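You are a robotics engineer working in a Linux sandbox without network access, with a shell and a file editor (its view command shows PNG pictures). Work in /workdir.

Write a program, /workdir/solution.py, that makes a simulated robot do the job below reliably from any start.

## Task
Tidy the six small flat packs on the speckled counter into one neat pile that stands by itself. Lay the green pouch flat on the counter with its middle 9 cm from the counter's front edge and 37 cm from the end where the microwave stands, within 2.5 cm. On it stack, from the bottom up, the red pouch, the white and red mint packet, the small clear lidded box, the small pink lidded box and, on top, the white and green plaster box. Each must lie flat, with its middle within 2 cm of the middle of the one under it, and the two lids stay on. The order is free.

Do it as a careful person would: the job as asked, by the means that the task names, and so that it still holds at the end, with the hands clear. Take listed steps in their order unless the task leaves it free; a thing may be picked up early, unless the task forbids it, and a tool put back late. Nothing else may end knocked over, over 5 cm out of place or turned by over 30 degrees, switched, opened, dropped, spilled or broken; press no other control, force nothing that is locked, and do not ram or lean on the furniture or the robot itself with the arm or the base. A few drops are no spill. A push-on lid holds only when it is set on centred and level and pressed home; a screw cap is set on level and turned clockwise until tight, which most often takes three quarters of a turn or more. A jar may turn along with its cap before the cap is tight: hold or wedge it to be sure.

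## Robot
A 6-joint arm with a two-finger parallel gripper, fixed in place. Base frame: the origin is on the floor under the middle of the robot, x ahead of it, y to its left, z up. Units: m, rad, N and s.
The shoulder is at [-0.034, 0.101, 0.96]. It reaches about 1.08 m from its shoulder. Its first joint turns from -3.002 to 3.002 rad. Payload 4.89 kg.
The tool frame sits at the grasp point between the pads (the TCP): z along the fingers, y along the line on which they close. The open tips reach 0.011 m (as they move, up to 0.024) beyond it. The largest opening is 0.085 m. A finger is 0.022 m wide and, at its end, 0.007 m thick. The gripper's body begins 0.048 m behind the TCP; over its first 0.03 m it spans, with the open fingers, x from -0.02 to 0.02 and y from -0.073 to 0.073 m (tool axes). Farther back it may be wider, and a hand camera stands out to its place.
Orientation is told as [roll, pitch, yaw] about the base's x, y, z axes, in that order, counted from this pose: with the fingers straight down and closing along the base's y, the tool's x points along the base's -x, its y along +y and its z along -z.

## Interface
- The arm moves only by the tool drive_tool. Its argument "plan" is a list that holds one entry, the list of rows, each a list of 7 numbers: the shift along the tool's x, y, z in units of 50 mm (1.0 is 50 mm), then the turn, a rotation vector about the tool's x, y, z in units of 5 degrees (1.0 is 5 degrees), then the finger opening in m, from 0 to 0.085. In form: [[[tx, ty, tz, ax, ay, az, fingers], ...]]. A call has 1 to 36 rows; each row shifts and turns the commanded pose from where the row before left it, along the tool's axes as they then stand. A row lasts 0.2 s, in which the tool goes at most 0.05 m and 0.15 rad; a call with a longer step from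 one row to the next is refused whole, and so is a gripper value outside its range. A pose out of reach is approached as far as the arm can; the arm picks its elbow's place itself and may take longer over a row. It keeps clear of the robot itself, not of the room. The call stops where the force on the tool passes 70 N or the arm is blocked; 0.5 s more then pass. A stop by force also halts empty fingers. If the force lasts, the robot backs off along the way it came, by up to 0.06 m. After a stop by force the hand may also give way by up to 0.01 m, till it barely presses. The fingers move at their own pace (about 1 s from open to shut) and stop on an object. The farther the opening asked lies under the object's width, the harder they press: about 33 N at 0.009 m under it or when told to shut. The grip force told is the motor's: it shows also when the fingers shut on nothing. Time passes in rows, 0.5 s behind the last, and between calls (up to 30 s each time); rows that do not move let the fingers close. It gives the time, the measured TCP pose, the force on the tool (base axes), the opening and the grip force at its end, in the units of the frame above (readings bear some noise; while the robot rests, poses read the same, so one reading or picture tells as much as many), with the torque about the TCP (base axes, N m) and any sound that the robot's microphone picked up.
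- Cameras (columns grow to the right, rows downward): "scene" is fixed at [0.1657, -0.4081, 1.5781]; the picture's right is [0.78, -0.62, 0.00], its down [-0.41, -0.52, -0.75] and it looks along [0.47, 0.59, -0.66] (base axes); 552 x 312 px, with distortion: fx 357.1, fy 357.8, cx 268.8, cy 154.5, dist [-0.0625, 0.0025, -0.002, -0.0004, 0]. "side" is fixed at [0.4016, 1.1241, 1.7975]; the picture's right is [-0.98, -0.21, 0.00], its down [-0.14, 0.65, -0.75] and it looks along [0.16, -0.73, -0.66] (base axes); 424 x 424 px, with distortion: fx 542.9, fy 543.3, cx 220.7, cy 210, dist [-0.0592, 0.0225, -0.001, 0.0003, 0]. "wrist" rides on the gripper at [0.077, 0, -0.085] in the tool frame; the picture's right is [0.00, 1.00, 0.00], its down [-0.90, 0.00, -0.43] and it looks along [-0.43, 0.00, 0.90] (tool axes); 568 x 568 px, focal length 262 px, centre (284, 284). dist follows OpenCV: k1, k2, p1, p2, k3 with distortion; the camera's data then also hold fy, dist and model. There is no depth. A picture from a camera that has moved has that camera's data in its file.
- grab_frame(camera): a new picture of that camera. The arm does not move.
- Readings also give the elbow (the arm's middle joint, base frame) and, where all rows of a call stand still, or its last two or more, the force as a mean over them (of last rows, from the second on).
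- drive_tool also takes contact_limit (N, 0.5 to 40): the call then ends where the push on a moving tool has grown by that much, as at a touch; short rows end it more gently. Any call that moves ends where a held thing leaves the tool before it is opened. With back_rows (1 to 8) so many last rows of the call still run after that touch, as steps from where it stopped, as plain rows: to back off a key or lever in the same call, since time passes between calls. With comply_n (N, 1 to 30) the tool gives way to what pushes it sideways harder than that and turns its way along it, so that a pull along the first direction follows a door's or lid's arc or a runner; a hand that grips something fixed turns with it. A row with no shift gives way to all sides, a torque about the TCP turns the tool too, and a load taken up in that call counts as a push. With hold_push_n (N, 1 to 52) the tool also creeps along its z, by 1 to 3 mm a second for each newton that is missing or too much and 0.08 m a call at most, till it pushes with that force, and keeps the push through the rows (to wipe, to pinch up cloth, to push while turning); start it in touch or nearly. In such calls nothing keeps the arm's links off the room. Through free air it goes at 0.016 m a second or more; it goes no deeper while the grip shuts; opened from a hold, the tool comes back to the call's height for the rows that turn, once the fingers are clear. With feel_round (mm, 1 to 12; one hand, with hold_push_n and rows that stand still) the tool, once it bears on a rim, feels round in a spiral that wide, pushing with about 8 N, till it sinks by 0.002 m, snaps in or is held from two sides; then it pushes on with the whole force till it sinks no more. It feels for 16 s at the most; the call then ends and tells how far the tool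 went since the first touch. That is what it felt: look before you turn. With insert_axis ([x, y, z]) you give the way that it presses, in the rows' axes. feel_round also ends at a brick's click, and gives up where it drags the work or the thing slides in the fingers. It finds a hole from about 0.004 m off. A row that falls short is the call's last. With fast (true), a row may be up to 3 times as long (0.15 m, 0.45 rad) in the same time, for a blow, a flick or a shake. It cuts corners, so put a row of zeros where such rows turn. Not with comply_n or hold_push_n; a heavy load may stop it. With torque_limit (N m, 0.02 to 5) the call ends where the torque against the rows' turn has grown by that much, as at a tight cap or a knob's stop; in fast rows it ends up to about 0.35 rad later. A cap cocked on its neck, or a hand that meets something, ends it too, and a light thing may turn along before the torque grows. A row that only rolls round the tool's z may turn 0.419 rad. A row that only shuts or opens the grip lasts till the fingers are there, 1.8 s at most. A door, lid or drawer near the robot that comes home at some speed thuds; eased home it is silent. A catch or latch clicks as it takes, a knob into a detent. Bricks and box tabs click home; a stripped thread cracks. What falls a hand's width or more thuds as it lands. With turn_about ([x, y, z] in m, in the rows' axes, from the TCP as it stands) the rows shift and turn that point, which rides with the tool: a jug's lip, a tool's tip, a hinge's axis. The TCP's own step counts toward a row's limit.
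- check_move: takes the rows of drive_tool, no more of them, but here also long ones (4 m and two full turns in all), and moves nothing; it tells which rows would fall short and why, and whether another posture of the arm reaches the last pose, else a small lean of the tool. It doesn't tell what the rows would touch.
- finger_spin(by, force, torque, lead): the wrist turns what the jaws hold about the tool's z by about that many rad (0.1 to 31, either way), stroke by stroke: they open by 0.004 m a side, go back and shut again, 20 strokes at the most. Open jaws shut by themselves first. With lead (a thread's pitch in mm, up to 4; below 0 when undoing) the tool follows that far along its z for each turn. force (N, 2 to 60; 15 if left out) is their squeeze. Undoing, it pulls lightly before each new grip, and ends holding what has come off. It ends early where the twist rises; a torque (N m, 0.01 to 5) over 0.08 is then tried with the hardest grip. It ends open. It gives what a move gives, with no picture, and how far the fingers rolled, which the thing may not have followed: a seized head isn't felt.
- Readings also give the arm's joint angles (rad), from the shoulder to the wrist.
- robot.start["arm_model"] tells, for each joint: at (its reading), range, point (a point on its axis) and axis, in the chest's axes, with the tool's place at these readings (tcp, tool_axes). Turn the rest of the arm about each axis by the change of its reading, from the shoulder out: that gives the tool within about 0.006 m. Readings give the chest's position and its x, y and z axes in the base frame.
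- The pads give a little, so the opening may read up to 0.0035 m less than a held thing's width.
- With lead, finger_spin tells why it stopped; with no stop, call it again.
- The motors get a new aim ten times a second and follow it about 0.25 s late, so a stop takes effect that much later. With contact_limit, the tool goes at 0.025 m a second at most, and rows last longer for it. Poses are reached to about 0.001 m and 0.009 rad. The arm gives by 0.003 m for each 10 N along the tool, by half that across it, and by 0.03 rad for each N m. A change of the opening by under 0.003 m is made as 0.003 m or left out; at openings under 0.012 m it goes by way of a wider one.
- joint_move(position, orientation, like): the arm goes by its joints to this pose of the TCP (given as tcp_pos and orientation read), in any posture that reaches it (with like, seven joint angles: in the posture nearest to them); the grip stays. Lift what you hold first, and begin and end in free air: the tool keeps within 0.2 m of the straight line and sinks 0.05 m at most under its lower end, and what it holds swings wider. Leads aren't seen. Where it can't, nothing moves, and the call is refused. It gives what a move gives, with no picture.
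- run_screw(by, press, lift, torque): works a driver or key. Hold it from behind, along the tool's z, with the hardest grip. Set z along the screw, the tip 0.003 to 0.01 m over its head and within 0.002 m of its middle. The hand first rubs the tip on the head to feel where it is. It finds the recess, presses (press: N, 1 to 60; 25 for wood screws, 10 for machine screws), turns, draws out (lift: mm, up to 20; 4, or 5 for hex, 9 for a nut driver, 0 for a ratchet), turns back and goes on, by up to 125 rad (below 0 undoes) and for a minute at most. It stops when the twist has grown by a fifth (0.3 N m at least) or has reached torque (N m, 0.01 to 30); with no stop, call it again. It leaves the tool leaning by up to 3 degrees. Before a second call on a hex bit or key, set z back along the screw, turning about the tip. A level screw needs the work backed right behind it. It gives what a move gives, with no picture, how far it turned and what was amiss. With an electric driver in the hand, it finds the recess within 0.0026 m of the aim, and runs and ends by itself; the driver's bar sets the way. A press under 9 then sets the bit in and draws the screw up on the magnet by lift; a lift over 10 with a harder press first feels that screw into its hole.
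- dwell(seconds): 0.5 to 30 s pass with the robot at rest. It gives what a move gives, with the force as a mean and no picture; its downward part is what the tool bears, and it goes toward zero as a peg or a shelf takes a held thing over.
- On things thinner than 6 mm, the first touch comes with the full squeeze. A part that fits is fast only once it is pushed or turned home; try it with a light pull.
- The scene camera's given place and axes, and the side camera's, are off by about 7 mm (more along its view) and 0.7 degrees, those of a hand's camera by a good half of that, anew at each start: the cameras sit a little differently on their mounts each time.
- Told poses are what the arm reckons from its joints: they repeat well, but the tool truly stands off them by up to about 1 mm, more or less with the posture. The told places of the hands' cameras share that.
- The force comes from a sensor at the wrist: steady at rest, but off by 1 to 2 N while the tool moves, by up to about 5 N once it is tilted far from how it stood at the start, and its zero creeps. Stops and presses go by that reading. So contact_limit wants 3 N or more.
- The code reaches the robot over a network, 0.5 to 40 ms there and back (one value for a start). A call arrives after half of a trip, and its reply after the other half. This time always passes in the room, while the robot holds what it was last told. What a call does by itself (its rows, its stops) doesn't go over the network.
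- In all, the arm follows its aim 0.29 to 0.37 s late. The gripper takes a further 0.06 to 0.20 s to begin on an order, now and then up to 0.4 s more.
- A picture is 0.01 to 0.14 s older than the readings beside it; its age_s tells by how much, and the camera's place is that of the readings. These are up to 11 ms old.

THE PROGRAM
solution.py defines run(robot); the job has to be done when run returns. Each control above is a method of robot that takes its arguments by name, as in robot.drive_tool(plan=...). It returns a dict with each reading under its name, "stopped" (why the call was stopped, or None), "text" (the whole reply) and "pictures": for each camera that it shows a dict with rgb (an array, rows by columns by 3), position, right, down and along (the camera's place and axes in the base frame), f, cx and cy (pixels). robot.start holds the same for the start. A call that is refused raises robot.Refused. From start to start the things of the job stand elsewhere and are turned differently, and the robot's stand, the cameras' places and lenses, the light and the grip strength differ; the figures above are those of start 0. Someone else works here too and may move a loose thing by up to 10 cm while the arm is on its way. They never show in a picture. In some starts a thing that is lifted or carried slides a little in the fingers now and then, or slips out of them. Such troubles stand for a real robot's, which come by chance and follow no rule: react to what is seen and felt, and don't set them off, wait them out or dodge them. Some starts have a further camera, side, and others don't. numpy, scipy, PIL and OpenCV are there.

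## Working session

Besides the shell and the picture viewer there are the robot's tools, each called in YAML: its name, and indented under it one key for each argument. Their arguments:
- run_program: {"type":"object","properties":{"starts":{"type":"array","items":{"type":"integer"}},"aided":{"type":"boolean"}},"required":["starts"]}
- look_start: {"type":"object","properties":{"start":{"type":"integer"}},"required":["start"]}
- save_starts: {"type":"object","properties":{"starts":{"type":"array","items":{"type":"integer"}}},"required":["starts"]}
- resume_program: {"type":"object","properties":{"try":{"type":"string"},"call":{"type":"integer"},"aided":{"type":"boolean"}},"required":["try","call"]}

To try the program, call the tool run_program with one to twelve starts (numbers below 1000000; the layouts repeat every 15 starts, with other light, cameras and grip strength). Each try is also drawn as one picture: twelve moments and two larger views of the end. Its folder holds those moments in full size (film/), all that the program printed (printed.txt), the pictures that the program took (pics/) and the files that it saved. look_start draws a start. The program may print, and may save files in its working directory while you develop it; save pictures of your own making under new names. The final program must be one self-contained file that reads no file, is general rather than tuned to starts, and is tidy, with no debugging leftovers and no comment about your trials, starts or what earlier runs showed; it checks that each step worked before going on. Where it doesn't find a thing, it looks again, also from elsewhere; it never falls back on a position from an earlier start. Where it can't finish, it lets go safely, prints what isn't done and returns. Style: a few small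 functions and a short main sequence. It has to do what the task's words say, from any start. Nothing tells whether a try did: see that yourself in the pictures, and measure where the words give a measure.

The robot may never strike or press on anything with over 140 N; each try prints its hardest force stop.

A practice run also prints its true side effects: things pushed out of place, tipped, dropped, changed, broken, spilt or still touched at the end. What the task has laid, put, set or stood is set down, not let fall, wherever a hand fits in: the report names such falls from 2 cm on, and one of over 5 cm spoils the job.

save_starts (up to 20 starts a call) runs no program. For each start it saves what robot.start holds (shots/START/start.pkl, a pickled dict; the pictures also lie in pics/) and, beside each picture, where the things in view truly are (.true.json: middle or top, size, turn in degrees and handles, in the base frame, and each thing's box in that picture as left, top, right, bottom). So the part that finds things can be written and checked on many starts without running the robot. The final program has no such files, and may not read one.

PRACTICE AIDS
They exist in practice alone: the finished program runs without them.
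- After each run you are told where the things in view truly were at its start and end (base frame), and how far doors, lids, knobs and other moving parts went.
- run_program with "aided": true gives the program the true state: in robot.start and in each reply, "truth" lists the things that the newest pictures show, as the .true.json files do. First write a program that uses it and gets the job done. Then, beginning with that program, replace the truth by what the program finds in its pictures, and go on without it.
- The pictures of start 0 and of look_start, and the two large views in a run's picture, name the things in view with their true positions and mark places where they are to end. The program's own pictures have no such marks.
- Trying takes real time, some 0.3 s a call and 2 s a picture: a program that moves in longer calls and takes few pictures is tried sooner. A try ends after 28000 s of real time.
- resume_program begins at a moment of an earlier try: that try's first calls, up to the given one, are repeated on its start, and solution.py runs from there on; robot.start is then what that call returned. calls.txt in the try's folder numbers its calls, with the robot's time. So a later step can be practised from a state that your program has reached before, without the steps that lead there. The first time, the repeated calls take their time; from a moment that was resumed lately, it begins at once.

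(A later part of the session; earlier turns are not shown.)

```bash
cd /workdir && cat src/p2_vision.py
```

```text
# ---------------------------------------------------------------- pictures

def blurred(image, sigma):
    return cv2.GaussianBlur(image, (0, 0), sigma)


def grid(area, z, cell):
    """Level points over the area (x from, x to, y from, y to); rows go with x, columns with y."""
    x, y = np.meshgrid(np.arange(*area[:2], cell), np.arange(*area[2:], cell), indexing="ij")
    return np.dstack([x, y, np.full_like(x, z)])


class View:
    """A picture of the wrist camera, and how its pixels relate to the counter's frame."""

    def __init__(self, arm):
        arm.pause()
        self.arm, self.picture = arm, arm.robot.grab_frame(camera="wrist")["pictures"]["wrist"]
        self.image = np.log(blurred(np.float32(self.picture["rgb"]), 0.6) + 8)
        self.centre = np.array([self.picture["cx"], self.picture["cy"]]) - 0.5
        right, down = (np.indices(self.image.shape[1::-1]).T - self.centre).T / self.picture["f"]
        between_fingers = (abs(right) < 4 * arm.opening - 0.03) & (down < 0.68)
        self.free = np.uint8((down < 0.09) | between_fingers).T.copy()

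    def pose(self):
        """The camera's place and its axes (as columns), corrected for how it sits on its mount."""
        told = Rotation.from_matrix(np.transpose([self.picture[k] for k in ("right", "down", "along")]))
        axes = (told * Rotation.from_rotvec(self.arm.mount[3:])).as_matrix()
        place = self.picture["position"] + told.apply(self.arm.mount[:3])
        return self.arm.local(place), turned(-self.arm.bearing) @ axes

    def pixels(self, points):
        place, axes = self.pose()
        seen = (points - place) @ axes
        return np.float32(seen[..., :2] / np.maximum(seen[..., 2:], 0.005) * self.picture["f"] + self.centre)

    def rays(self, pixels):
        return np.insert((pixels - self.centre) / self.picture["f"], 2, 1, axis=-1) @ self.pose()[1].T

    def on_counter(self, pixels):
        place, rays = self.pose()[0], self.rays(pixels)
        return place - rays * place[2] / np.minimum(rays[..., 2:], -0.01)

    def sample(self, points):
        """The colours (logarithms) at a grid of points, and which of them are in free view."""
        pixels = self.pixels(points)
        return (cv2.remap(self.image, pixels, None, cv2.INTER_LINEAR, borderMode=cv2.BORDER_REPLICATE),
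                cv2.remap(self.free, pixels, None, cv2.INTER_NEAREST) > 0)

    def unhindered(self, points, z):
        """Whether the sight lines through the points come down to level z over the counter."""
        place = self.pose()[0]
        lines = np.float32((points - place) * (z - place[2]) / (points[..., 2:] - place[2])).T + 1e-9
        free = (place[0] + lines[0] > 0.002) & (place[1] + lines[1] < -0.002)
        for box in KITCHEN:
            walls = np.float32(box.reshape(3, 2).T + [[-0.003], [0.003]] - place)[..., None, None] / lines
            free &= np.maximum(walls.min(0).max(0), 0) > np.minimum(walls.max(0).min(0), 1)
        return free.T


def grain(colours, size):
    """The fine pattern of light and dark, without shadows."""
    grey = colours.mean(2)
    return grey - blurred(grey, size)


def chroma(colours):
    """Red against green and blue against green: what stays the same in light and shade."""
    return colours[..., ::2] - colours[..., 1:2]


# ---------------------------------------------------------------- finding the counter

def agreement(first, second, points):
    """Where two views show the same pattern at the points, as they do on a real surface."""
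    (a, in_a), (b, in_b) = first.sample(points), second.sample(points)
    a, b = grain(a, 2), grain(b, 2)
    return in_a & in_b & (blurred(a * b, 3) > 0.4 * blurred(a * a + b * b, 3) + 0.0005)


def find_level(arm, first, second):
    """Put the origin on the largest patterned level surface ahead of the hand, and note its tint."""
    place = first.pose()[0]
    levels = [grid((0, 2 * drop, -drop, drop), -drop, drop / 100) + place for drop in np.arange(0.2, 0.6, 0.005)]
    points = max((points[agreement(first, second, points)] for points in levels), key=len)
    if len(points) < 2000:
        raise Setback("the counter is not in view")
    arm.tint = np.median(chroma(first.sample(points[None])[0])[0], axis=0)
    arm.origin = arm.origin + turned(arm.bearing) @ [np.percentile(points[:, 0], 25), place[1], points[0, 2]]


def speckled(view, points):
    """Which points of a millimetre grid show the counter's stone, and which are in view."""
    colours, seen = view.sample(points)
    plain = np.linalg.norm(blurred(chroma(colours), 1) - view.arm.tint, axis=2) < 0.17
    mottled = cv2.cornerMinEigenVal(blurred(colours.mean(2), 1), 21) > 2.5e-4
    stone = cv2.morphologyEx(np.uint8(seen & plain & mottled), cv2.MORPH_OPEN, np.ones((13, 13)))
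    patches = cv2.connectedComponents(stone)[1]
    return patches == 1 + np.bincount(patches.ravel(), minlength=2)[1:].argmax(), seen


def find_edges(arm, views):
    """Put the frame on the counter's front edge, and on its end if the first view shows that."""
    front, end = [], None
    for view in reversed(views):
        points = grid((-0.25, 0.25, -0.5, 0.5), 0, 0.001) + [0, view.pose()[0][1], 0]
        stone, seen = speckled(view, points)
        columns = np.flatnonzero(stone.sum(0) > 25)
        if len(columns) < 150:
            raise Setback("the counter is not in view")
        rows = stone.argmax(0)[columns]
        front += list(points[rows, columns][::5])
        beyond = seen[int(np.median(rows)), columns[-1] + 30:].any()
        end = points[0, columns[-1], 1] + 0.003 if beyond else None  # the rounded rim hides the last bit
    slope, x = siegelslopes(*np.transpose(front)[:2])
    y = views[0].pose()[0][1] if end is None else end
    arm.origin = arm.origin + turned(arm.bearing) @ [x + slope * y, y, 0]
    arm.bearing -= np.degrees(np.arctan(slope))
    return end is not None


def shared_marks(first, second):
    """Pixel pairs at which two views show the same speckles of the counter."""
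    points = grid((0.005, 0.18, -0.9, -0.005), 0, 0.001)
    (a, in_a), (b, in_b) = first.sample(points), second.sample(points)
    a, b = (np.uint8(np.clip(128 + 200 * grain(colours, 12), 0, 255)) for colours in (a, b))
    marks = cv2.goodFeaturesToTrack(a, 150, 0.05, 12, mask=cv2.erode(np.uint8(in_a & in_b), np.ones((25, 25))))
    if marks is None:
        return np.zeros((2, 0, 2))
    there = cv2.calcOpticalFlowPyrLK(a, b, marks, None, winSize=(25, 25), maxLevel=2)[0]
    back = cv2.calcOpticalFlowPyrLK(b, a, there, None, winSize=(25, 25), maxLevel=2)[0]
    sure = np.linalg.norm(back - marks, axis=2)[:, 0] < 0.3
    return [view.pixels(points[0, 0] + 0.001 * np.c_[found[sure, 0, ::-1], np.zeros(sure.sum())])
            for view, found in ((first, marks), (second, there))]


def calibrate(arm, views):
    """Fit the camera's seat on its mount and the counter's height, so that all views agree."""
    def misfit(values):
        arm.mount, arm.origin[2] = values[:6], values[6]
        apart = [(a.on_counter(in_a) - b.on_counter(in_b))[:, :2].ravel() for a, b, in_a, in_b in pairs]
        return np.concatenate([*apart, arm.mount / 20]) * 1000

    for spread in (1.0, 0.3):
        pairs = [(a, b, *shared_marks(a, b)) for a, b in combinations(views, 2)]
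        fit = least_squares(misfit, np.r_[arm.mount, arm.origin[2]], loss="cauchy", f_scale=spread, x_scale=0.001)
    if len(fit.fun) < 300 or np.median(abs(misfit(fit.x))) > 0.5:
        raise Setback("the views of the counter do not agree")


# ---------------------------------------------------------------- finding the packs

def local_mean(values, weights, sigma, doubt=1e-4):
    """The mean of the weighted values near each point; it tends to 0 where weights are under doubt."""
    if values.ndim == 3:
        return np.dstack([local_mean(layer, weights, sigma, doubt) for layer in cv2.split(values)])
    return blurred(values * weights, sigma) / (blurred(np.float32(weights), sigma) + doubt)


def likeness(pack, view, points, z, cell):
    """How much each point of a grid looks like the pack (1 at the most), and which are in view."""
    colours, seen = view.sample(points)
    seen &= view.unhindered(points, z)
    hue = blurred(chroma(colours), 0.001 / cell) - view.arm.tint
    vivid = np.linalg.norm(hue, axis=2)
    plain = seen & (vivid < 0.15)
    hue -= local_mean(hue, plain & (grain(colours, 0.01 / cell) > 0), 0.015 / cell, doubt=0.05)
    if not pack.colour:  # clear plastic veils the speckles and is faintly blue at its walls
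        rough = np.sqrt(local_mean(grain(colours, 0.004 / cell) ** 2, seen, 0.002 / cell))
        smooth = (2 - 2.5 * rough / (local_mean(rough, plain, 0.04 / cell) + 1e-4)).clip(0, 1)
        blue = hue[..., 1] - hue[..., 0]
        match = 0.2 + 0.6 * smooth + 12 * (blue - blurred(blue, 0.006 / cell)) - 10 * np.maximum(vivid - 0.2, 0)
        return match.clip(0, 1), seen
    relative = (blurred(hue, 0.0015 / cell) @ [1, 1j]) / complex(*pack.colour)
    match = (2 * relative.real - 3 * np.maximum(abs(relative.imag) - 0.1, 0) - 0.2).clip(0, 1)
    if pack.marks:  # what is dark speaks for the pack in its colour, and against it in any other
        grey = blurred(colours.mean(2), 0.002 / cell)
        dark = cv2.dilate(grey, np.ones((int(0.02 / cell) | 1,) * 2)) - grey
        match = (1.5 * match - 0.5) * (dark / 0.7).clip(0, 1)
    return match, seen


def pattern(pack, direction, cell):
    """The likeness that the pack would show, and the area in which that is expected."""
    size = int(0.075 / cell)
    u, v = (np.indices((2 * size + 1,) * 2).T - size).dot(turned(direction)[:2, :2] * cell).T

    def patch(start, end, width):
        inside = np.minimum(np.minimum(u - start, end - u), width / 2 - abs(v))
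        return np.clip(0.5 + inside / (2 * cell), 0, 1)

    marks = pack.marks or [(-pack.length / 2, pack.length / 2, pack.width, 1)]
    length, width = 2 * pack.half[:2] + (0 if pack.marks else 0.012)
    return sum(mark[3] * patch(*mark[:3]) for mark in marks), patch(-length / 2, length / 2, width)


def best_match(pack, views, others, area, z, directions, cell):
    """The spot at height z in the area that fits the views best, and a score of up to 1."""
    reach = int(0.075 / cell) * cell
    points = grid(np.add(area, [-reach, reach + cell] * 2), z + pack.height * (1 if pack.marks else 0.9), cell)
    total, weight = 0, 1e-9
    for view in views:
        match, seen = likeness(pack, view, points, z, cell)
        nearness = seen / np.linalg.norm(points - view.pose()[0], axis=2) ** 6
        total, weight = total + match * nearness, weight + nearness
    match = total / weight
    for other, spot in others.items():
        if other != pack and spot[2] + other.height > z + 0.001:
            match[(abs((points - spot[:3]) @ turned(spot[3]))[..., :2] < other.half[:2] + 0.002).all(2)] = 0
    shown = np.float32(np.dstack([2 * match, -0.5 * (weight > 1), -0.5 * match ** 2]))
    found = []
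    for direction in directions:
        expected, within = pattern(pack, direction, cell)
        scores = cv2.matchTemplate(shown, np.float32(np.dstack([expected, expected ** 2, within])), cv2.TM_CCORR)
        _, score, _, (column, row) = cv2.minMaxLoc(scores / (expected ** 2).sum())
        found.append((score, area[0] + row * cell, area[2] + column * cell, z, direction))
    return np.array(max(found)[1:]), max(found)[0]


def locate(pack, views, others, z, area):
    """Search the area coarsely, then finely: the best spot and its score."""
    spot, _ = best_match(pack, views, others, area, z, range(0, 360 if pack.marks else 180, 6), 0.003)
    spot, score = best_match(pack, views, others, around(spot, 0.006), z, spot[3] + np.arange(-6, 7), 0.001)
    return np.r_[spot[:3], wrap(spot[3])], score


def take_stock(views, known):
    """Where the packs are, from the top down. One that is covered lies where it was last seen."""
    spots = {}
    for pack in sorted(PACKS, key=lambda p: -known[p][2] if p in known else 0):
        last = known.get(pack)
        if last is not None and overlapping(pack, last, spots):
            spots[pack] = last
            continue
        lower = {p: s for p, s in known.items() if p not in spots}
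        others = {p: s for p, s in lower.items() if p in PACKS[:PACKS.index(pack)]} | spots
        searches = [(0, WORKTOP)] + ([(last[2], around(last, 0.12))] if last is not None and last[2] else [])
        spot, score = max((locate(pack, views, others, *search) for search in searches), key=lambda found: found[1])
        z = max((s[2] + p.height for p, s in overlapping(pack, spot, lower).items()), default=0)
        if score > pack.bar:
            spots[pack] = spot if abs(z - spot[2]) < 0.001 else locate(pack, views, others, z, around(spot, 0.015))[0]
    return spots
```

```bash
cd /workdir && cat src/p3_plan.py src/p4_main.py
```

```text
# ---------------------------------------------------------------- planning

Carry = namedtuple("Carry", "hover opening span grip squeeze way place")
Slide = namedtuple("Slide", "hover opening start end")


def lane(stance):
    """A stance high over the counter's front edge, where the hand can travel and turn freely."""
    return np.r_[0.02, stance[1], 0.17, stance[3:]]


def carry_way(pack, spot, goal, spots, berth):
    """Spots through which a held pack goes: just over what is within the berth, up only beside the goal."""
    front = min(spot[0], max(goal[0], PILE[0]))
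    beside = np.clip(spot[1], goal[1] - 0.13, goal[1] + 0.13)
    way = np.array([spot, [front, *spot[1:]], [front, spot[1], 0, goal[3]], [front, beside, 0, goal[3]],
                    [front, beside, 0, goal[3]], goal])
    for legs, floor in ((way[:4], spot[2]), (way[4:], goal[2])):
        tops = [s[2] + p.height + 0.008 for at in between(legs, 0.02, 15)
                for p, s in overlapping(pack, at, spots, berth).items()]
        legs[:, 2] = max(way[0, 2], floor + 0.015, *tops)
    return [*way, goal]


def grasps(pack, spot):
    """Ways to pinch a pack, the plainest first: its outline along the hand, heading, lean, offset."""
    outlines = [(pack, 0), (pack._replace(length=pack.width, width=pack.length), 90)]
    leans = (5, 15) if pack.height < 0.01 else (5, 15, 25)
    ways = [(lean + 1000 * back + abs(heading) / 10 + turn / 2, outline, heading, lean, back)
            for (outline, turn), lean, back in product(outlines, leans, (0, 0.008, 0.016, 0.024))
            for heading in wrap(spot[3] + turn) + np.array([-180, 0, 180])
            if outline.width < OPEN - 0.005 and abs(heading) < 110 and back < outline.length / 4]
    return [way[1:] for way in sorted(ways)]


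def plan_carry(arm, pack, spot, goal, spots):
    """The first grasp with which the pack gets from its spot to the goal without touching anything."""
    boxes = obstacles(spots, but=pack)
    for (outline, heading, lean, back), play in product(grasps(pack, spot), (0.02, 0.012)):
        def holding(at, squeeze=pack.squeeze):
            tips = at[:3] + turned(at[3]) @ [-back, 0, max(0.001, pack.height - 0.015)]
            return tips_at(tips, at[3], lean, outline.width - squeeze)

        start, opening = np.r_[spot[:3], heading], min(outline.width + play, OPEN)
        grip, place = holding(start, 0), holding(goal)
        hover = backed_off(grip, 0.06)
        if any(arm.clearance(stops, opening, boxes) < MARGIN
               for stops in ([grip], [place, backed_off(place, 0.06)], [lane(hover), hover, grip])):
            continue
        for berth in (0.012, 0.045, 0.1):
            way = carry_way(outline, start, goal, spots, berth)
            stances = [holding(at) for at in way]
            if (arm.clearance([grip, *stances], outline.width, boxes) > MARGIN
                    and gap(pack_balls(outline, between([start, *way])), boxes) > MARGIN / 2):
                return Carry(hover, opening, outline.width, grip, holding(start), stances[:-1], place)
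    return None


def presses(arm, pack, spot, aside, boxes):
    """Ways in which two fingertips can press on a pack, the plainest first: (opening, stance)."""
    ways = product((0, 20, -20, 40, -40, 60, -60), (10, 20, 30, 40, 48, 55), (0, 0.008, 0.016, 0.024),
                   (pack.width - 0.02, 0.02, 0.002))
    for heading, lean, back, opening in sorted(ways, key=lambda w: abs(w[0]) / 2 + w[1] + 1000 * (w[2] - w[3])):
        tips = aside + [[-back, side * (opening / 2 + 0.004), 0] for side in (-1, 1)] @ turned(-heading)
        start = tips_at(spot[:3] + tips.mean(0) + [0, 0, pack.height], heading, lean, opening)
        hover = backed_off(start, 0.05)
        if ((abs(tips @ turned(spot[3])) < pack.half - [0.006, 0.005, 0]).all()
                and gap(np.c_[spot[:3] + tips, [0, 0]], boxes) > 0
                and all(arm.clearance(way, opening, boxes) > MARGIN for way in ([start], [lane(hover), hover, start]))):
            yield opening, start


def plan_slide(arm, pack, spot, goal, spots):
    """The shortest slide after which the pack can be carried, even if it lags behind the fingers.

    A pack that leans on others is pressed on its low side and drawn off them.
    """
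    rise, spot = spot[2], shifted(spot, z=-spot[2])
    under = overlapping(pack, spot, spots)
    away = sum(((spot - s)[:3] * [1, 1, 0] for s in under.values()), np.zeros(3))
    boxes, beside = (obstacles({p: s for p, s in spots.items() if p not in skip}, pack) for skip in ((), under))
    room = min(MARGIN, gap(pack_balls(pack, spot[None]), beside) - 0.001)
    starts = list(islice(presses(arm, pack, spot, 0.018 * away / max(np.linalg.norm(away), 1e-9), boxes), 12))
    shifts = np.array(list(product(np.arange(-0.21, 0.07, 0.03), np.arange(-0.12, 0.13, 0.03), [0],
                                   (0, 25, -25, 50, -50))))
    for shift in shifts[np.argsort(np.hypot(shifts[:, 0], 1.5 * shifts[:, 1]) + abs(shifts[:, 3]) / 300)]:
        end = spot + shift
        if not (starts and 0.055 < end[0] < max(spot[0] + 0.001, 0.12) and end[1] < -0.04 and shift[:3] @ away >= 0
                and gap(pack_balls(pack, between([spot, end])), beside) > room
                and all(plan_carry(arm, pack, at, goal, spots) for at in (spot + 0.7 * shift, end))):
            continue
        for opening, start in starts:
            stop = np.r_[end[:3] + turned(shift[3]) @ (start[:3] - spot[:3]), start[3] + shift[3], start[4]]
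            leave = backed_off(stop, 0.05)
            if arm.clearance([start, stop, leave, lane(leave)], opening, boxes) > MARGIN:
                start = shifted(start, z=rise)
                return Slide(backed_off(start, 0.05), opening, start, stop)
    return None


def lies_flat(pack, spot, spots):
    """Whether the pack lies on the counter, or with its middle well on another pack."""
    return spot[2] == 0 or any(
        s[2] + p.height > spot[2] - 0.001 and (abs((spot - s)[:3] @ turned(s[3])) < p.half - 0.008)[:2].all()
        for p, s in overlapping(pack, spot, spots).items())


def plan_move(arm, pack, goal, spots):
    """Carry the pack to the goal or, where the fingers cannot take it, slide it to where they can."""
    plan = ((lies_flat(pack, spots[pack], spots) and plan_carry(arm, pack, spots[pack], goal, spots))
            or plan_slide(arm, pack, spots[pack], goal, spots))
    if not plan:
        raise Setback(f"there is no way to take the {pack.name}")
    return plan


def next_move(arm, left, spots):
    """The pack to move and its goal: the next one onto the pile, unless another is in the way there."""
    def fits(pack, goal):
        return (all(s[2] + p.height < goal[2] + 0.001 for p, s in overlapping(pack, goal, spots, 0.003).items())
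                and plan_carry(arm, pack, goal, goal, spots))

    if fits(left[0], left[0].goal):
        return left[0], left[0].goal
    for pack in sorted(spots.keys() & left[1:], key=lambda p: np.linalg.norm(spots[p][:2] - PILE))[:1]:
        for y in sorted(np.arange(-0.85, -0.05, 0.03), key=lambda y: abs(y - spots[pack][1])):
            if abs(y - PILE[1]) > 0.14 and fits(pack, np.array([0.08, y, 0, 0])):
                return pack, np.array([0.08, y, 0, 0])
    raise Setback(f"there is no room for the {left[0].name} on the pile")


# ---------------------------------------------------------------- looking round

def look_from(arm, stance):
    """A view from the stance, or from as near to it as the arm gets."""
    arm.move(np.array(stance, float))
    return View(arm)


def travel(arm, target, opening, spots):
    """Bring the empty hand to the stance: directly if there is room, else along the front edge."""
    room = min(0.02, np.linalg.norm((target - arm.stance)[:3]) / 3)
    if arm.clearance([arm.stance, target], max(arm.opening, opening), obstacles(spots)) < room:
        arm.go(lane(arm.stance))
        arm.opening = opening
        arm.go(lane(target))
    arm.opening = opening
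    arm.go(target)


def find_corner(arm, lean):
    """Follow the counter's front edge to its end, and return a view of that corner."""
    stance = np.r_[shifted(arm.stance, z=0.03)[:3], 0, lean]
    first = look_from(arm, stance)
    second = look_from(arm, shifted(stance, y=-np.copysign(0.05, arm.reading["tcp_pos"][1])))
    find_level(arm, first, second)
    at_end, ahead = find_edges(arm, [second]), 0
    for _ in range(10):
        over_corner = at_end
        view = look_from(arm, [0.08, -0.15 if at_end else ahead, 0.24, 0, 0])
        at_end, ahead = find_edges(arm, [view]), 0.2
        if at_end and over_corner:
            return view
    raise Setback("the counter's end is not in view")


def find_counter(arm):
    """Put the arm's frame on the counter's corner and calibrate the camera; tells whether that worked."""
    for lean in (20, 35, 5):
        try:
            corner = find_corner(arm, lean)
            views = [look_from(arm, stance) for stance in CALIBRATION]
            calibrate(arm, [corner, *views[:-1]])
            if find_edges(arm, [corner, views[-1]]):
                return True
        except Setback as setback:
            print(f"Looking again: {setback}")
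    return False


def still_to_stack(spots):
    return list(dropwhile(lambda p: p in spots and np.linalg.norm((spots[p] - p.goal)[:3] * [1, 1, 3]) < 0.008, PACKS))


def survey(arm, known):
    """Look along the counter, from further places while a pack is missing, and tell where they lie."""
    views = []
    for stances in LOOKOUTS:
        for stance in np.array(stances):
            if arm.clearance([stance, lane(stance)], OPEN, obstacles(known)) > 0.01:
                travel(arm, stance, OPEN, known)
                views.append(View(arm))
        spots = take_stock(views, known)
        if len(spots) == len(PACKS):
            return spots
    if still_to_stack(spots)[0] not in spots:
        raise Setback(f"the {still_to_stack(spots)[0].name} is not in view")
    return spots


def look_closer(arm, pack, spots):
    """The pack's spot as seen from just over it, provided that it has not been moved."""
    views, spot = [View(arm)], spots[pack]
    (near, score), (_, best) = (locate(pack, views, spots, spot[2], around(spot, reach)) for reach in (0.008, 0.11))
    if score < max(pack.bar, best - 0.05):
        raise Setback(f"the {pack.name} is no longer where it was")
    return near


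# ---------------------------------------------------------------- handling

def press(arm, unloaded, lowest):
    """Lower the hand by millimetres until it bears on something; tells whether it does."""
    while arm.reading["force"][2] < unloaded + 3:
        if arm.stance[2] < lowest or not arm.move(shifted(arm.stance, z=-0.001)):
            return False
    return True


def slide(arm, plan):
    """Press two fingertips on the pack and draw it over the counter."""
    try:
        arm.go(backed_off(plan.start, 0.008), shifted(plan.start, z=0.003), touch=8)
        unloaded = arm.weigh()
        for stance in between([plan.start, plan.end], 0.02, 10)[1:]:
            if not press(arm, unloaded, plan.end[2] - 0.004):
                raise Setback("there is no pack under the fingers")
            arm.go(np.r_[stance[:2], arm.stance[2], stance[3:]], step=0.005, touch=12)
    finally:
        arm.move(shifted(arm.stance, z=0.006))
        arm.move(backed_off(arm.stance, 0.045))


def grip(arm, pack, plan):
    """Close the fingers up to the pack, then squeeze it with their tips kept at one height."""
    arm.go(backed_off(plan.grip, pack.height / 2 + 0.008), touch=8)
    arm.go(plan.grip, step=0.003, touch=6)
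    arm.move(plan.grip)
    arm.set_fingers(plan.span)
    arm.opening = plan.span - pack.squeeze
    arm.move(plan.squeeze)
    for _ in range(6):
        width = arm.reading["grip_width"]
        arm.pause()
        if arm.holds(plan.span) and abs(arm.reading["grip_width"] - width) < 0.0003:
            return
    raise Setback(f"the fingers did not get hold of the {pack.name}")


def set_down(arm, stance, depth):
    """Lower what is held until it rests, at most to depth under the stance; tells whether it does."""
    unloaded = arm.weigh()
    arm.move(shifted(stance, z=0.003), step=0.002, touch=5)
    return press(arm, unloaded, stance[2] - depth)


def carry(arm, pack, plan):
    """Take the pack to its place. If it cannot be set down there, put it back."""
    passed = []
    try:
        grip(arm, pack, plan)
        for stance in plan.way:
            arm.go(stance, step=0.02 if passed else 0.005)
            passed.append(stance)
            if not arm.holds(plan.span):
                raise Setback(f"the {pack.name} slipped out of the fingers")
        if not set_down(arm, plan.place, 0.005):
            raise Setback(f"there is nothing to set the {pack.name} on")
    except Setback:
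        if arm.holds(plan.span):
            all(arm.move(stance, step=0.02) for stance in reversed(passed))
            set_down(arm, np.r_[arm.stance[:2], plan.squeeze[2], arm.stance[3:]], 0.1)
        raise
    finally:
        arm.set_fingers(plan.opening)
        arm.move(backed_off(arm.stance, 0.05), step=0.015)


def move_pack(arm, pack, goal, spots):
    """Go to the pack, look again, and carry or slide it. The spots tell where it should then be."""
    plan = plan_move(arm, pack, goal, spots)
    travel(arm, plan.hover, plan.opening, spots)
    spots[pack] = look_closer(arm, pack, spots)
    plan = plan_move(arm, pack, goal, spots)
    travel(arm, plan.hover, plan.opening, spots)
    if isinstance(plan, Slide):
        slide(arm, plan)
    else:
        spots[pack] = goal
        carry(arm, pack, plan)


def stack(arm):
    """Stack the packs, with a look at the counter after every step; tells which ones are left."""
    spots, left = {}, PACKS
    for _ in range(30):
        try:
            spots = survey(arm, spots)
            left = still_to_stack(spots)
            if not left:
                break
            move_pack(arm, *next_move(arm, left, spots), spots)
        except Setback as setback:
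            print(f"Looking again: {setback}")
    return left


def run(robot):
    arm = Arm(robot)
    left = stack(arm) if find_counter(arm) else PACKS
    if left:
        print("Not done. Still to be stacked:", ", ".join(pack.name for pack in left))
    else:
        print("The pile is complete.")
```

```bash
cd /workdir && cat dev/build.sh dev/trace.py dev/mkdrop.py dev/drop.py
```

```text
#!/bin/bash
cd /workdir; cat src/p1_core.py src/p2_vision.py src/p3_plan.py src/p4_main.py "$@" > solution.py; python -c "compile(open('solution.py').read(),'s','exec')"; wc -l solution.py


import pickle as _pk, builtins as _b, time as _t
np.set_printoptions(precision=4,suppress=True,linewidth=200)
_LOG=open('log.txt','w'); _SHOTS=[]; _S={'arm':None,'truth':{},'tag':('start',),'corner':None}
def log(*a):
    _b.print(f"{_S['arm'].reading['t']:6.1f}" if _S['arm'] else '',*a,file=_LOG); _LOG.flush()
def print(*a): log('!!',*a); _b.print(*a)
def _things(r):
    t=r.get('truth') or []; return t['things'] if isinstance(t,dict) else t
def _truth(things):
    out={}
    for t in things:
        if 'size' not in t or 'centre' not in t: continue
        c=np.array(t['centre']); n=t['name']
        pack={'kelp pouch':GREEN,'chilli pouch':RED,'mint packet':MINT,'plaster box':PLASTER}.get(n)
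        if pack: out[pack]=np.r_[c[:2],c[2]-pack.height/2-0.0002,wrap(t['yaw']+90),t.get('tilt',0)]
        if n=='food box lid':
            pack=CLEAR if t['size'][0]>0.088 else PINK
            out[pack]=np.r_[c[:2],c[2]+0.004-pack.height,wrap(t['yaw']),t.get('tilt',0)]
    return out
def _err(p,s):
    if p not in _S['truth']: return ''
    t=_S['truth'][p]; a=_S['arm']; d=np.r_[(s[:3]-a.local(t[:3]))*1000,wrap(s[3]-t[3]+a.bearing)]
    return ' err '+' '.join(f'{x:.0f}' for x in d)+(f' TILT {t[4]}' if t[4]>1 else '')+(' BAD' if abs(d).max()>4.5 else '')
_Arm=Arm
class Arm(_Arm):
    def __init__(s,robot):
        super().__init__(robot); _S['arm']=s; _S['truth'].update(_truth(_things(robot.start)))
        if PINK in _S['truth']: _S['corner']=np.r_[_S['truth'][PINK][:2]-[0.082,-0.8],0.85]
    def drive(s,rows,**o):
        super().drive(rows,**o)
        if s.reading['stopped']: log('   stopped',s.reading['stopped'][:70],s.stance,s.reading['force'])
_View=View
class View(_View):
    def __init__(s,arm):
        robot=arm.robot
        class R:
            def __getattr__(_,k): return getattr(robot,k)
            def grab_frame(_,**k):
                r=robot.grab_frame(**k); _S['seen']=_truth(_things(r)); _S['truth'].update(_S['seen']); return r
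        arm.robot=R(); super().__init__(arm); arm.robot=robot
        pic=dict(s.picture); pic['rgb']=cv2.imencode('.png',pic['rgb'])[1]
        pic.update(tag=_S['tag'],stance=arm.stance,opening=arm.opening,origin=arm.origin.copy(),bearing=arm.bearing,mount=arm.mount.copy(),tint=arm.tint,t=arm.reading['t'],truth={p.name:np.r_[arm.local(v[:3]),v[3]-arm.bearing] for p,v in _S['seen'].items()})
        _SHOTS.append(pic)
def _wrap(name,before=None,after=None):
    f=globals()[name]
    def g(*a,**k):
        if before: before(*a,**k)
        r=f(*a,**k)
        if after: after(r,*a,**k)
        return r
    globals()[name]=g
def _tag(*t): _S['tag']=t
_wrap('find_edges',after=lambda r,arm,v:log('edges',r,arm.origin if _S['corner'] is None else ((arm.origin-_S['corner'])*1000).round(1),round(arm.bearing,2)))
_wrap('survey',before=lambda arm,k:_tag('survey',{p.name:s for p,s in k.items()}))
_SC={}
_wrap('locate',after=lambda r,p,*a:_SC.setdefault(p,[]).append(round(r[1],2)))
_wrap('take_stock',before=lambda *a:_SC.clear(),after=lambda r,v,k:log('stock',len(v),*[f"\n          {p.name:12} {r[p] if p in r else 'MISSING'} {_SC.get(p)}{_err(p,r[p]) if p in r else ''}" for p in PACKS if p not in r or p not in k or abs((r[p]-k[p])[:3]).max()>0.003 or 'BAD' in _err(p,r[p]) or (p in _SC and (max(_SC[p])<p.bar+0.12 or r[p][2]>0))]))
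_wrap('look_closer',before=lambda arm,p,s:(_SC.clear(),_tag('hover',p.name,{q.name:v for q,v in s.items()})),after=lambda r,arm,p,s:log('closer',r,_SC[p],_err(p,r)))
_wrap('plan_move',after=lambda r,arm,p,g,s:log('plan',p.name,type(r).__name__,r.hover,r.opening,(r.end-r.start) if isinstance(r,Slide) else r.span))
_wrap('grip',after=lambda r,arm,p,plan:log('gripped',arm.reading['grip_width'],arm.reading['grip_force'],arm.reading['force']))
_wrap('set_down',after=lambda r,arm,st,d:log('set down',r,((arm.stance-st)[:3]*1000).round(1),arm.reading['force'],arm.reading['grip_width']))
_wrap('slide',after=lambda r,arm,plan:log('slid'))
_run=run
def run(robot):
    try: _run(robot)
    finally: _pk.dump(_SHOTS,open('shots.pkl','wb'))
import pickle,sys
sc=eval(sys.argv[1]); D={}
for s,v in sc.items():
    D[tuple(round(x,2) for x in pickle.load(open(f'/workdir/shots/{s}/start.pkl','rb'))['tcp_pos'])]=v
open('/workdir/dev/drop.py','w').write(f'''
_D={D!r}
_carry=carry; _done=set(); _spots={{}}
_wrap('move_pack',before=lambda arm,p,g,s:_spots.update(s))
def carry(arm,pack,plan):
    here=arm.robot.start['tcp_pos']; dy=_D[min(_D,key=lambda k:np.linalg.norm(np.subtract(k,here)))][PACKS.index(pack)]
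    if pack in _done or dy is None: return _carry(arm,pack,plan)
    y=(_spots[RED][1] if pack==GREEN else PILE[1])+dy
    try:
        grip(arm,pack,plan)
        for i,st in enumerate(plan.way):
            a=arm.stance
            if i>1 and (a[1]-y)*(st[1]-y)<0:
                arm.go(a+(st-a)*(y-a[1])/(st[1]-a[1]),step=0.02); _done.add(pack); raise Setback(f'TEST DROP {{pack.name}} {{dy}}')
            arm.go(st,step=0.02 if i else 0.005)
        _done.add(pack); raise Setback('TEST DROP at the end')
    finally:
        arm.set_fingers(plan.opening); arm.move(backed_off(arm.stance,0.05),step=0.015)
''')

_D={(0.37, 0.47, 1.11): (0.06, 0.05, -0.045, -0.05, -0.045, -0.06), (0.35, 0.37, 1.15): (0.01, 0.025, -0.015, -0.02, -0.025, -0.02), (0.63, -0.05, 1.14): (-0.045, 0.065, -0.06, -0.07, -0.1, -0.1), (0.47, -0.28, 1.09): (0.08, 0.036, -0.035, -0.035, -0.06, -0.04)}
_carry=carry; _done=set(); _spots={}
_wrap('move_pack',before=lambda arm,p,g,s:_spots.update(s))
def carry(arm,pack,plan):
    here=arm.robot.start['tcp_pos']; dy=_D[min(_D,key=lambda k:np.linalg.norm(np.subtract(k,here)))][PACKS.index(pack)]
    if pack in _done or dy is None: return _carry(arm,pack,plan)
    y=(_spots[RED][1] if pack==GREEN else PILE[1])+dy
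    try:
        grip(arm,pack,plan)
        for i,st in enumerate(plan.way):
            a=arm.stance
            if i>1 and (a[1]-y)*(st[1]-y)<0:
                arm.go(a+(st-a)*(y-a[1])/(st[1]-a[1]),step=0.02); _done.add(pack); raise Setback(f'TEST DROP {pack.name} {dy}')
            arm.go(st,step=0.02 if i else 0.005)
        _done.add(pack); raise Setback('TEST DROP at the end')
    finally:
        arm.set_fingers(plan.opening); arm.move(backed_off(arm.stance,0.05),step=0.015)
```

```bash
cd /workdir && dev/build.sh
```

```text
839 solution.py
```

run_program:
  starts: [31,32,33,35]

```text
start 31: the program ran to its end; ended at 574 s after 386 calls; force stops 0; side effects: none; picture: runs/015_start31/film.png
truly, at the start (base frame, m): kelp pouch middle [0.697, 0.507, 0.853], turned 180.0 degrees; chilli pouch middle [0.708, 0.352, 0.853], turned 180.0 degrees; mint packet middle [0.741, 0.114, 0.854], turned 90.0 degrees; food box middle [0.67, -0.07, 0.864], turned 180.0 degrees; food box middle [0.67, -0.2, 0.861], turned 180.0 degrees; food box lid middle [0.67, -0.07, 0.882], turned 180.0 degrees; plaster box middle [0.831, -0.121, 0.859], turned -115.0 degrees; food box lid middle [0.67, -0.2, 0.876], turned 180.0 degrees
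truly, at the end (base frame, m): kelp pouch middle [0.68, 0.23, 0.853], turned -90.0 degrees; chilli pouch middle [0.68, 0.23, 0.86], turned -90.0 degrees; mint packet middle [0.678, 0.229, 0.868], turned 91.0 degrees; food box middle [0.677, 0.23, 0.886], turned -179.0 degrees; food box middle [0.678, 0.23, 0.919], turned -180.0 degrees; food box lid middle [0.677, 0.23, 0.904], turned -179.0 degrees; plaster box middle [0.679, 0.229, 0.947], turned -91.0 degrees; food box lid middle [0.678, 0.23, 0.934], turned -180.0 degrees; microwave time dial middle [0.771, 0.141, 1.007], turned to -0.0 degrees (shut 0.0, open 330.0); microwave stop button middle [0.78, 0.163, 0.899], slid to -0.0 (shut 0.0, open 0.002); microwave door middle [0.796, 0.386, 1.001], turned to 0.0 degrees (shut 0.0, open 100.0); microwave start button middle [0.78, 0.119, 0.899], slid to -0.0 (shut 0.0, open 0.002); counter second drawer middle [0.795, 0.15, 0.724], slid to 0.0 (shut 0.0, open 0.37); microwave turntable middle [0.977, 0.377, 0.898], turned to 0.0 degrees (shut 0.0, open 90.0); air fryer temperature dial middle [0.866, -0.095, 1.08], turned to 0.0 degrees (shut 0.0, open 270.0); counter first drawer middle [0.795, 0.45, 0.724], slid to 0.0 (shut 0.0, open 0.37)
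truly, parts that move: microwave door turns from 0 (shut) to 100 (open) degrees: 0 at the start, 0 to 0 on the way, 0 at the end; microwave time dial turns from 0 (shut) to 330 (open) degrees: -0 at the start, -0 to -0 on the way, -0 at the end; microwave stop button slides from 0 (shut) to 2 (open) mm: -0 at the start, -0 to -0 on the way, -0 at the end; microwave turntable turns from 0 (shut) to 90 (open) degrees: 0 at the start, 0 to 0 on the way, 0 at the end; counter first drawer slides from 0 (shut) to 370 (open) mm: 0 at the start, 0 to 0 on the way, 0 at the end; microwave start button slides from 0 (shut) to 2 (open) mm: -0 at the start, -0 to -0 on the way, -0 at the end; kimchi fridge dial turns from 0 (shut) to 90 (open) degrees: 0 at the start, 0 to 0 on the way, 0 at the end; counter second drawer slides from 0 (shut) to 370 (open) mm: 0 at the start, 0 to 0 on the way, 0 at the end
Looking again: a move ended early (stopped in row 7: the held thing left the tool; the commanded pose is now the measured one)
The pile is complete.

start 32: the program ran to its end; ended at 494 s after 340 calls; force stops 0; side effects: none; picture: runs/015_start32/film.png
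truly, at the start (base frame, m): kelp pouch middle [0.596, 0.494, 0.853], turned -180.0 degrees; kitchen counter top [0.638, -0.6, 0.85], turned -90.0 degrees; chilli pouch middle [0.602, 0.359, 0.853], turned -180.0 degrees; mint packet middle [0.642, 0.014, 0.854], turned 90.0 degrees; food box middle [0.62, -0.07, 0.864], turned -180.0 degrees; food box middle [0.62, -0.2, 0.861], turned -180.0 degrees; food box lid middle [0.62, -0.07, 0.882], turned -180.0 degrees; plaster box middle [0.671, 0.131, 0.859], turned 93.0 degrees; food box lid middle [0.62, -0.2, 0.876], turned -180.0 degrees; air fryer timer dial middle [0.816, -0.185, 1.08], turned to 0.0 degrees (shut 0.0, open 270.0); air fryer temperature dial middle [0.816, -0.095, 1.08], turned to 0.0 degrees (shut 0.0, open 270.0); toaster lever middle [0.709, -0.385, 0.976], slid to -0.0 (shut 0.0, open 0.076); toaster cancel button middle [0.603, -0.355, 0.888], slid to -0.0 (shut 0.0, open 0.002); toaster middle [0.74, -0.385, 0.945], turned -90.0 degrees; toaster browning dial middle [0.6, -0.415, 0.888], turned to 100.0 degrees (shut 0.0, open 250.0); microwave time dial middle [0.721, 0.142, 1.007], turned to -0.0 degrees (shut 0.0, open 330.0)
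truly, at the end (base frame, m): kelp pouch middle [0.63, 0.23, 0.853], turned -90.0 degrees; kitchen counter top [0.638, -0.6, 0.85], turned -90.0 degrees; chilli pouch middle [0.631, 0.231, 0.86], turned -90.0 degrees; mint packet middle [0.629, 0.23, 0.868], turned 90.0 degrees; food box middle [0.629, 0.23, 0.886], turned -179.0 degrees; food box middle [0.629, 0.231, 0.919], turned 180.0 degrees; food box lid middle [0.629, 0.23, 0.904], turned -179.0 degrees; plaster box middle [0.63, 0.231, 0.947], turned 90.0 degrees; food box lid middle [0.629, 0.231, 0.934], turned 180.0 degrees; microwave time dial middle [0.721, 0.142, 1.007], turned to -0.0 degrees (shut 0.0, open 330.0); microwave stop button middle [0.73, 0.164, 0.899], slid to -0.0 (shut 0.0, open 0.002); microwave door middle [0.746, 0.386, 1.001], turned to 0.0 degrees (shut 0.0, open 100.0); microwave start button middle [0.73, 0.12, 0.899], slid to -0.0 (shut 0.0, open 0.002); counter second drawer middle [0.745, 0.15, 0.724], slid to 0.0 (shut 0.0, open 0.37); microwave turntable middle [0.926, 0.378, 0.898], turned to 0.0 degrees (shut 0.0, open 90.0); air fryer temperature dial middle [0.816, -0.095, 1.08], turned to 0.0 degrees (shut 0.0, open 270.0)
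truly, parts that move: air fryer timer dial turns from 0 (shut) to 270 (open) degrees: 0 at the start, 0 to 0 on the way, 0 at the end; air fryer temperature dial turns from 0 (shut) to 270 (open) degrees: 0 at the start, 0 to 0 on the way, 0 at the end; toaster lever slides from 0 (shut) to 76 (open) mm: -0 at the start, -0 to -0 on the way, -0 at the end; toaster cancel button slides from 0 (shut) to 2 (open) mm: -0 at the start, -0 to -0 on the way, -0 at the end; toaster browning dial turns from 0 (shut) to 250 (open) degrees: 100 at the start, 100 to 100 on the way, 100 at the end; microwave time dial turns from 0 (shut) to 330 (open) degrees: -0 at the start, -0 to -0 on the way, -0 at the end; air fryer basket slides from 0 (shut) to 195 (open) mm: 0 at the start, 0 to 0 on the way, 0 at the end; microwave start button slides from 0 (shut) to 2 (open) mm: -0 at the start, -0 to -0 on the way, -0 at the end
The pile is complete.

start 33: the program ran to its end; ended at 489 s after 332 calls; force stops 0; side effects: none; picture: runs/015_start33/film.png
truly, at the start (base frame, m): kelp pouch middle [0.659, 0.459, 0.853], turned 180.0 degrees; chilli pouch middle [0.636, 0.323, 0.853], turned 180.0 degrees; mint packet middle [0.597, -0.025, 0.854], turned 90.0 degrees; food box middle [0.62, -0.12, 0.864], turned 180.0 degrees; food box middle [0.62, -0.25, 0.861], turned 180.0 degrees; food box lid middle [0.62, -0.12, 0.882], turned 180.0 degrees; plaster box middle [0.742, -0.1, 0.859], turned 35.0 degrees; food box lid middle [0.62, -0.25, 0.876], turned 180.0 degrees; microwave door middle [0.746, 0.336, 1.001], turned to 0.0 degrees (shut 0.0, open 100.0); microwave time dial middle [0.721, 0.091, 1.007], turned to -0.0 degrees (shut 0.0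, open 330.0)
truly, at the end (base frame, m): kelp pouch middle [0.63, 0.18, 0.853], turned -91.0 degrees; chilli pouch middle [0.631, 0.18, 0.86], turned -90.0 degrees; mint packet middle [0.629, 0.181, 0.868], turned 89.0 degrees; food box middle [0.628, 0.18, 0.886], turned 180.0 degrees; food box middle [0.629, 0.18, 0.919], turned 180.0 degrees; food box lid middle [0.628, 0.18, 0.904], turned 180.0 degrees; plaster box middle [0.629, 0.179, 0.947], turned 90.0 degrees; food box lid middle [0.629, 0.18, 0.934], turned 180.0 degrees; microwave time dial middle [0.721, 0.091, 1.007], turned to -0.0 degrees (shut 0.0, open 330.0); microwave stop button middle [0.73, 0.113, 0.899], slid to -0.0 (shut 0.0, open 0.002); microwave door middle [0.746, 0.336, 1.001], turned to 0.0 degrees (shut 0.0, open 100.0); microwave start button middle [0.73, 0.069, 0.899], slid to -0.0 (shut 0.0, open 0.002); counter second drawer middle [0.745, 0.1, 0.724], slid to 0.0 (shut 0.0, open 0.37); microwave turntable middle [0.927, 0.327, 0.898], turned to 0.0 degrees (shut 0.0, open 90.0); air fryer temperature dial middle [0.816, -0.145, 1.08], turned to 0.0 degrees (shut 0.0, open 270.0); counter first drawer middle [0.745, 0.4, 0.724], slid to 0.0 (shut 0.0, open 0.37)
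truly, parts that move: microwave door turns from 0 (shut) to 100 (open) degrees: 0 at the start, 0 to 0 on the way, 0 at the end; microwave time dial turns from 0 (shut) to 330 (open) degrees: -0 at the start, -0 to -0 on the way, -0 at the end; microwave stop button slides from 0 (shut) to 2 (open) mm: -0 at the start, -0 to -0 on the way, -0 at the end; microwave turntable turns from 0 (shut) to 90 (open) degrees: 0 at the start, 0 to 0 on the way, 0 at the end; counter first drawer slides from 0 (shut) to 370 (open) mm: 0 at the start, 0 to 0 on the way, 0 at the end; microwave start button slides from 0 (shut) to 2 (open) mm: -0 at the start, -0 to -0 on the way, -0 at the end; kimchi fridge dial turns from 0 (shut) to 90 (open) degrees: 0 at the start, 0 to 0 on the way, 0 at the end; counter second drawer slides from 0 (shut) to 370 (open) mm: 0 at the start, 0 to 0 on the way, 0 at the end
The pile is complete.

start 35: the program ran to its end; ended at 565 s after 387 calls; force stops 0; side effects: none; picture: runs/015_start35/film.png
truly, at the start (base frame, m): kelp pouch middle [0.72, 0.495, 0.853], turned -180.0 degrees; kitchen counter top [0.738, -0.65, 0.85], turned -90.0 degrees; chilli pouch middle [0.747, 0.356, 0.853], turned -180.0 degrees; mint packet middle [0.826, -0.163, 0.854], turned 90.0 degrees; food box middle [0.72, -0.12, 0.864], turned -180.0 degrees; food box middle [0.72, -0.25, 0.861], turned -180.0 degrees; food box lid middle [0.72, -0.12, 0.882], turned -180.0 degrees; plaster box middle [0.877, -0.053, 0.859], turned -27.0 degrees; food box lid middle [0.72, -0.25, 0.876], turned -180.0 degrees; toaster browning dial middle [0.7, -0.465, 0.888], turned to 100.0 degrees (shut 0.0, open 250.0); toaster lever middle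 [0.809, -0.435, 0.976], slid to -0.0 (shut 0.0, open 0.076); air fryer timer dial middle [0.916, -0.235, 1.08], turned to 0.0 degrees (shut 0.0, open 270.0); toaster middle [0.84, -0.435, 0.945], turned -90.0 degrees; air fryer temperature dial middle [0.916, -0.145, 1.08], turned to 0.0 degrees (shut 0.0, open 270.0)
truly, at the end (base frame, m): kelp pouch middle [0.73, 0.181, 0.853], turned -90.0 degrees; chilli pouch middle [0.73, 0.181, 0.86], turned -90.0 degrees; mint packet middle [0.73, 0.18, 0.868], turned 89.0 degrees; food box middle [0.727, 0.181, 0.886], turned -179.0 degrees; food box middle [0.727, 0.181, 0.919], turned 180.0 degrees; food box lid middle [0.727, 0.181, 0.904], turned -179.0 degrees; plaster box middle [0.729, 0.181, 0.947], turned -90.0 degrees; food box lid middle [0.727, 0.181, 0.934], turned 180.0 degrees; microwave time dial middle [0.821, 0.092, 1.007], turned to -0.0 degrees (shut 0.0, open 330.0); microwave stop button middle [0.83, 0.114, 0.899], slid to -0.0 (shut 0.0, open 0.002); microwave door middle [0.846, 0.336, 1.001], turned to 0.0 degrees (shut 0.0, open 100.0); microwave start button middle [0.83, 0.07, 0.899], slid to -0.0 (shut 0.0, open 0.002); counter second drawer middle [0.845, 0.1, 0.724], slid to 0.0 (shut 0.0, open 0.37); microwave turntable middle [1.026, 0.328, 0.898], turned to 0.0 degrees (shut 0.0, open 90.0); air fryer temperature dial middle [0.916, -0.145, 1.08], turned to 0.0 degrees (shut 0.0, open 270.0); counter first drawer middle [0.845, 0.4, 0.724], slid to 0.0 (shut 0.0, open 0.37)
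truly, parts that move: toaster browning dial turns from 0 (shut) to 250 (open) degrees: 100 at the start, 100 to 100 on the way, 100 at the end; toaster lever slides from 0 (shut) to 76 (open) mm: -0 at the start, -0 to -0 on the way, -0 at the end; air fryer timer dial turns from 0 (shut) to 270 (open) degrees: 0 at the start, 0 to 0 on the way, 0 at the end; air fryer temperature dial turns from 0 (shut) to 270 (open) degrees: 0 at the start, 0 to 0 on the way, 0 at the end; toaster cancel button slides from 0 (shut) to 2 (open) mm: -0 at the start, -0 to -0 on the way, -0 at the end; microwave time dial turns from 0 (shut) to 330 (open) degrees: -0 at the start, -0 to -0 on the way, -0 at the end; air fryer basket slides from 0 (shut) to 195 (open) mm: 0 at the start, 0 to 0 on the way, 0 at the end; microwave start button slides from 0 (shut) to 2 (open) mm: -0 at the start, -0 to -0 on the way, -0 at the end
Looking again: a move ended early (stopped in row 5: the held thing left the tool; the commanded pose is now the measured one)
The pile is complete.
```

```bash
cd /workdir && cp solution.py dev/good1.py && grep -h -B3 -A6 "left the tool" runs/013_*/log.txt | cut -c1-190 | head -90
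```

```text
 219.8 closer [  0.084  -0.242   0.    -90.   ] [0.89, 0.89]  err 1 1 1 0
 219.8 plan red pouch Carry [  0.084   -0.2359   0.0763 -90.       5.    ] 0.085 0.075
 229.9 gripped 0.068 3.6 [-0.8, 0.4, -0.2]
 236.0    stopped stopped in row 15: the held thing left the tool; the commanded pose is [  0.0829  -0.2416   0.0408 -90.       5.    ] [-0.9, 1.0, 0.3]
 238.8 !! Looking again: a move ended early (stopped in row 15: the held thing left the tool; the commanded pose is now the measured one)
 254.6 stock 4 
          red pouch    [  0.08   -0.243   0.    -15.   ] [0.93, 0.87] err -1 -0 1 0
 254.6 plan red pouch Carry [  0.0741  -0.2414   0.0763 -15.       5.    ] 0.085 0.075
 268.5 closer [  0.08   -0.242   0.    -15.   ] [0.91, 0.91]  err -1 1 1 0
 268.5 plan red pouch Carry [  0.0741  -0.2404   0.0763 -15.       5.    ] 0.085 0.075
 278.6 gripped 0.068 4.4 [-0.5, 0.9, 1.5]
--
 500.4 closer [  0.202  -0.586   0.    -44.   ] [0.97, 0.97]  err -0 -0 0 1
 500.4 plan plaster box Carry [ 0.1978 -0.5904  0.0783 46.      5.    ] 0.085 0.075
 510.6 gripped 0.0745 10.8 [-0.3, 0.2, 0.2]
 514.0    stopped stopped in row 6: the held thing left the tool; the commanded pose is  [ 0.0894 -0.5858  0.0344 46.      5.    ] [-0.3, 0.5, -0.7]
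 516.7 !! Looking again: a move ended early (stopped in row 6: the held thing left the tool; the commanded pose is now the measured one)
 530.7 stock 4 
          pink box     [ 0.091 -0.371  0.058  0.   ] [0.23, 0.97] err 2 -0 0 0 
          plaster box  [  0.149  -0.588   0.    -44.   ] [0.85, 0.0] err -0 -2 0 1
 530.7 plan plaster box Carry [  0.1444  -0.5835   0.0826 -44.       5.    ] 0.08 0.06
 542.1 closer [  0.149  -0.587   0.    -43.   ] [0.89, 0.89]  err -0 -1 0 2
 542.1 plan plaster box Carry [  0.1443  -0.5826   0.0826 -43.       5.    ] 0.08 0.06
--
 168.1 closer [  0.096  -0.213   0.    -90.   ] [0.95, 0.95]  err -0 -0 -1 0
 168.1 plan red pouch Carry [ 0.096  -0.2315  0.0778 90.     15.    ] 0.085 0.075
 177.7 gripped 0.0675 4.1 [0.4, 1.6, 1.4]
 181.7    stopped stopped in row 8: the held thing left the tool; the commanded pose is  [ 0.0879 -0.2145  0.0354 90.     15.    ] [1.2, 0.6, 0.3]
 184.3 !! Looking again: a move ended early (stopped in row 8: the held thing left the tool; the commanded pose is now the measured one)
 199.9 stock 4 
          red pouch    [ 0.09  -0.212  0.    67.   ] [0.96, 0.48] err -1 1 -1 1
 199.9 plan red pouch Carry [ 0.0828 -0.229   0.0778 67.     15.    ] 0.085 0.075
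 215.5 closer [ 0.091 -0.212  0.    66.   ] [0.93, 0.93]  err -0 1 -1 0
 215.5 plan red pouch Carry [ 0.0835 -0.2289  0.0778 66.     15.    ] 0.085 0.075
 224.9 gripped 0.068 4.2 [0.9, 0.9, 0.6]
--
  51.4 plan green pouch Carry [  0.065   -0.0469   0.0763 -90.       5.    ] 0.085 0.075
  67.0 closer [  0.067  -0.051   0.    -90.   ] [0.67, 0.67]  err 1 1 1 0
  67.0 plan green pouch Carry [  0.067   -0.0449   0.0763 -90.       5.    ] 0.085 0.075
  77.0    stopped stopped in row 1: the held thing left the tool; the commanded pose is  [  0.067   -0.0499   0.0195 -90.       5.    ] [-0.4, -0.3, 0.1]
  79.5 gripped 0.0679 3.5 [-0.5, -0.1, 0.0]
  96.6 set down True [ 0.2 -0.  -0.1] [-0.5, 0.5, 2.1] 0.0679
 117.3 stock 4
 117.3 plan red pouch Carry [  0.079   -0.1919   0.0763 -90.       5.    ] 0.085 0.075
 131.8 closer [  0.08   -0.197   0.    -90.   ] [0.89, 0.89]  err 1 2 1 0
 131.8 plan red pouch Carry [  0.08    -0.1909   0.0763 -90.       5.    ] 0.085 0.075
 142.0 gripped 0.0675 4.7 [-0.3, 0.1, 1.9]
 151.8    stopped stopped in row 5: the held thing left the tool; the commanded pose is  [ 0.0856 -0.3272  0.0406 -0.      5.    ] [-1.1, 0.6, -0.5]
 154.5 !! Looking again: a move ended early (stopped in row 5: the held thing left the tool; the commanded pose is now the measured one)
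 170.2 stock 4 
          red pouch    [ 0.083 -0.254  0.     0.   ] [0.94, 0.88] err -0 1 1 0
 170.2 plan red pouch Carry [ 0.0769 -0.254   0.0763  0.      5.    ] 0.085 0.075
 183.8 closer [ 0.083 -0.254  0.     0.   ] [0.9, 0.9]  err -0 1 1 0
 183.8 plan red pouch Carry [ 0.0769 -0.254   0.0763  0.      5.    ] 0.085 0.075
 193.8 gripped 0.0675 4.6 [-0.3, 0.2, 1.0]
```

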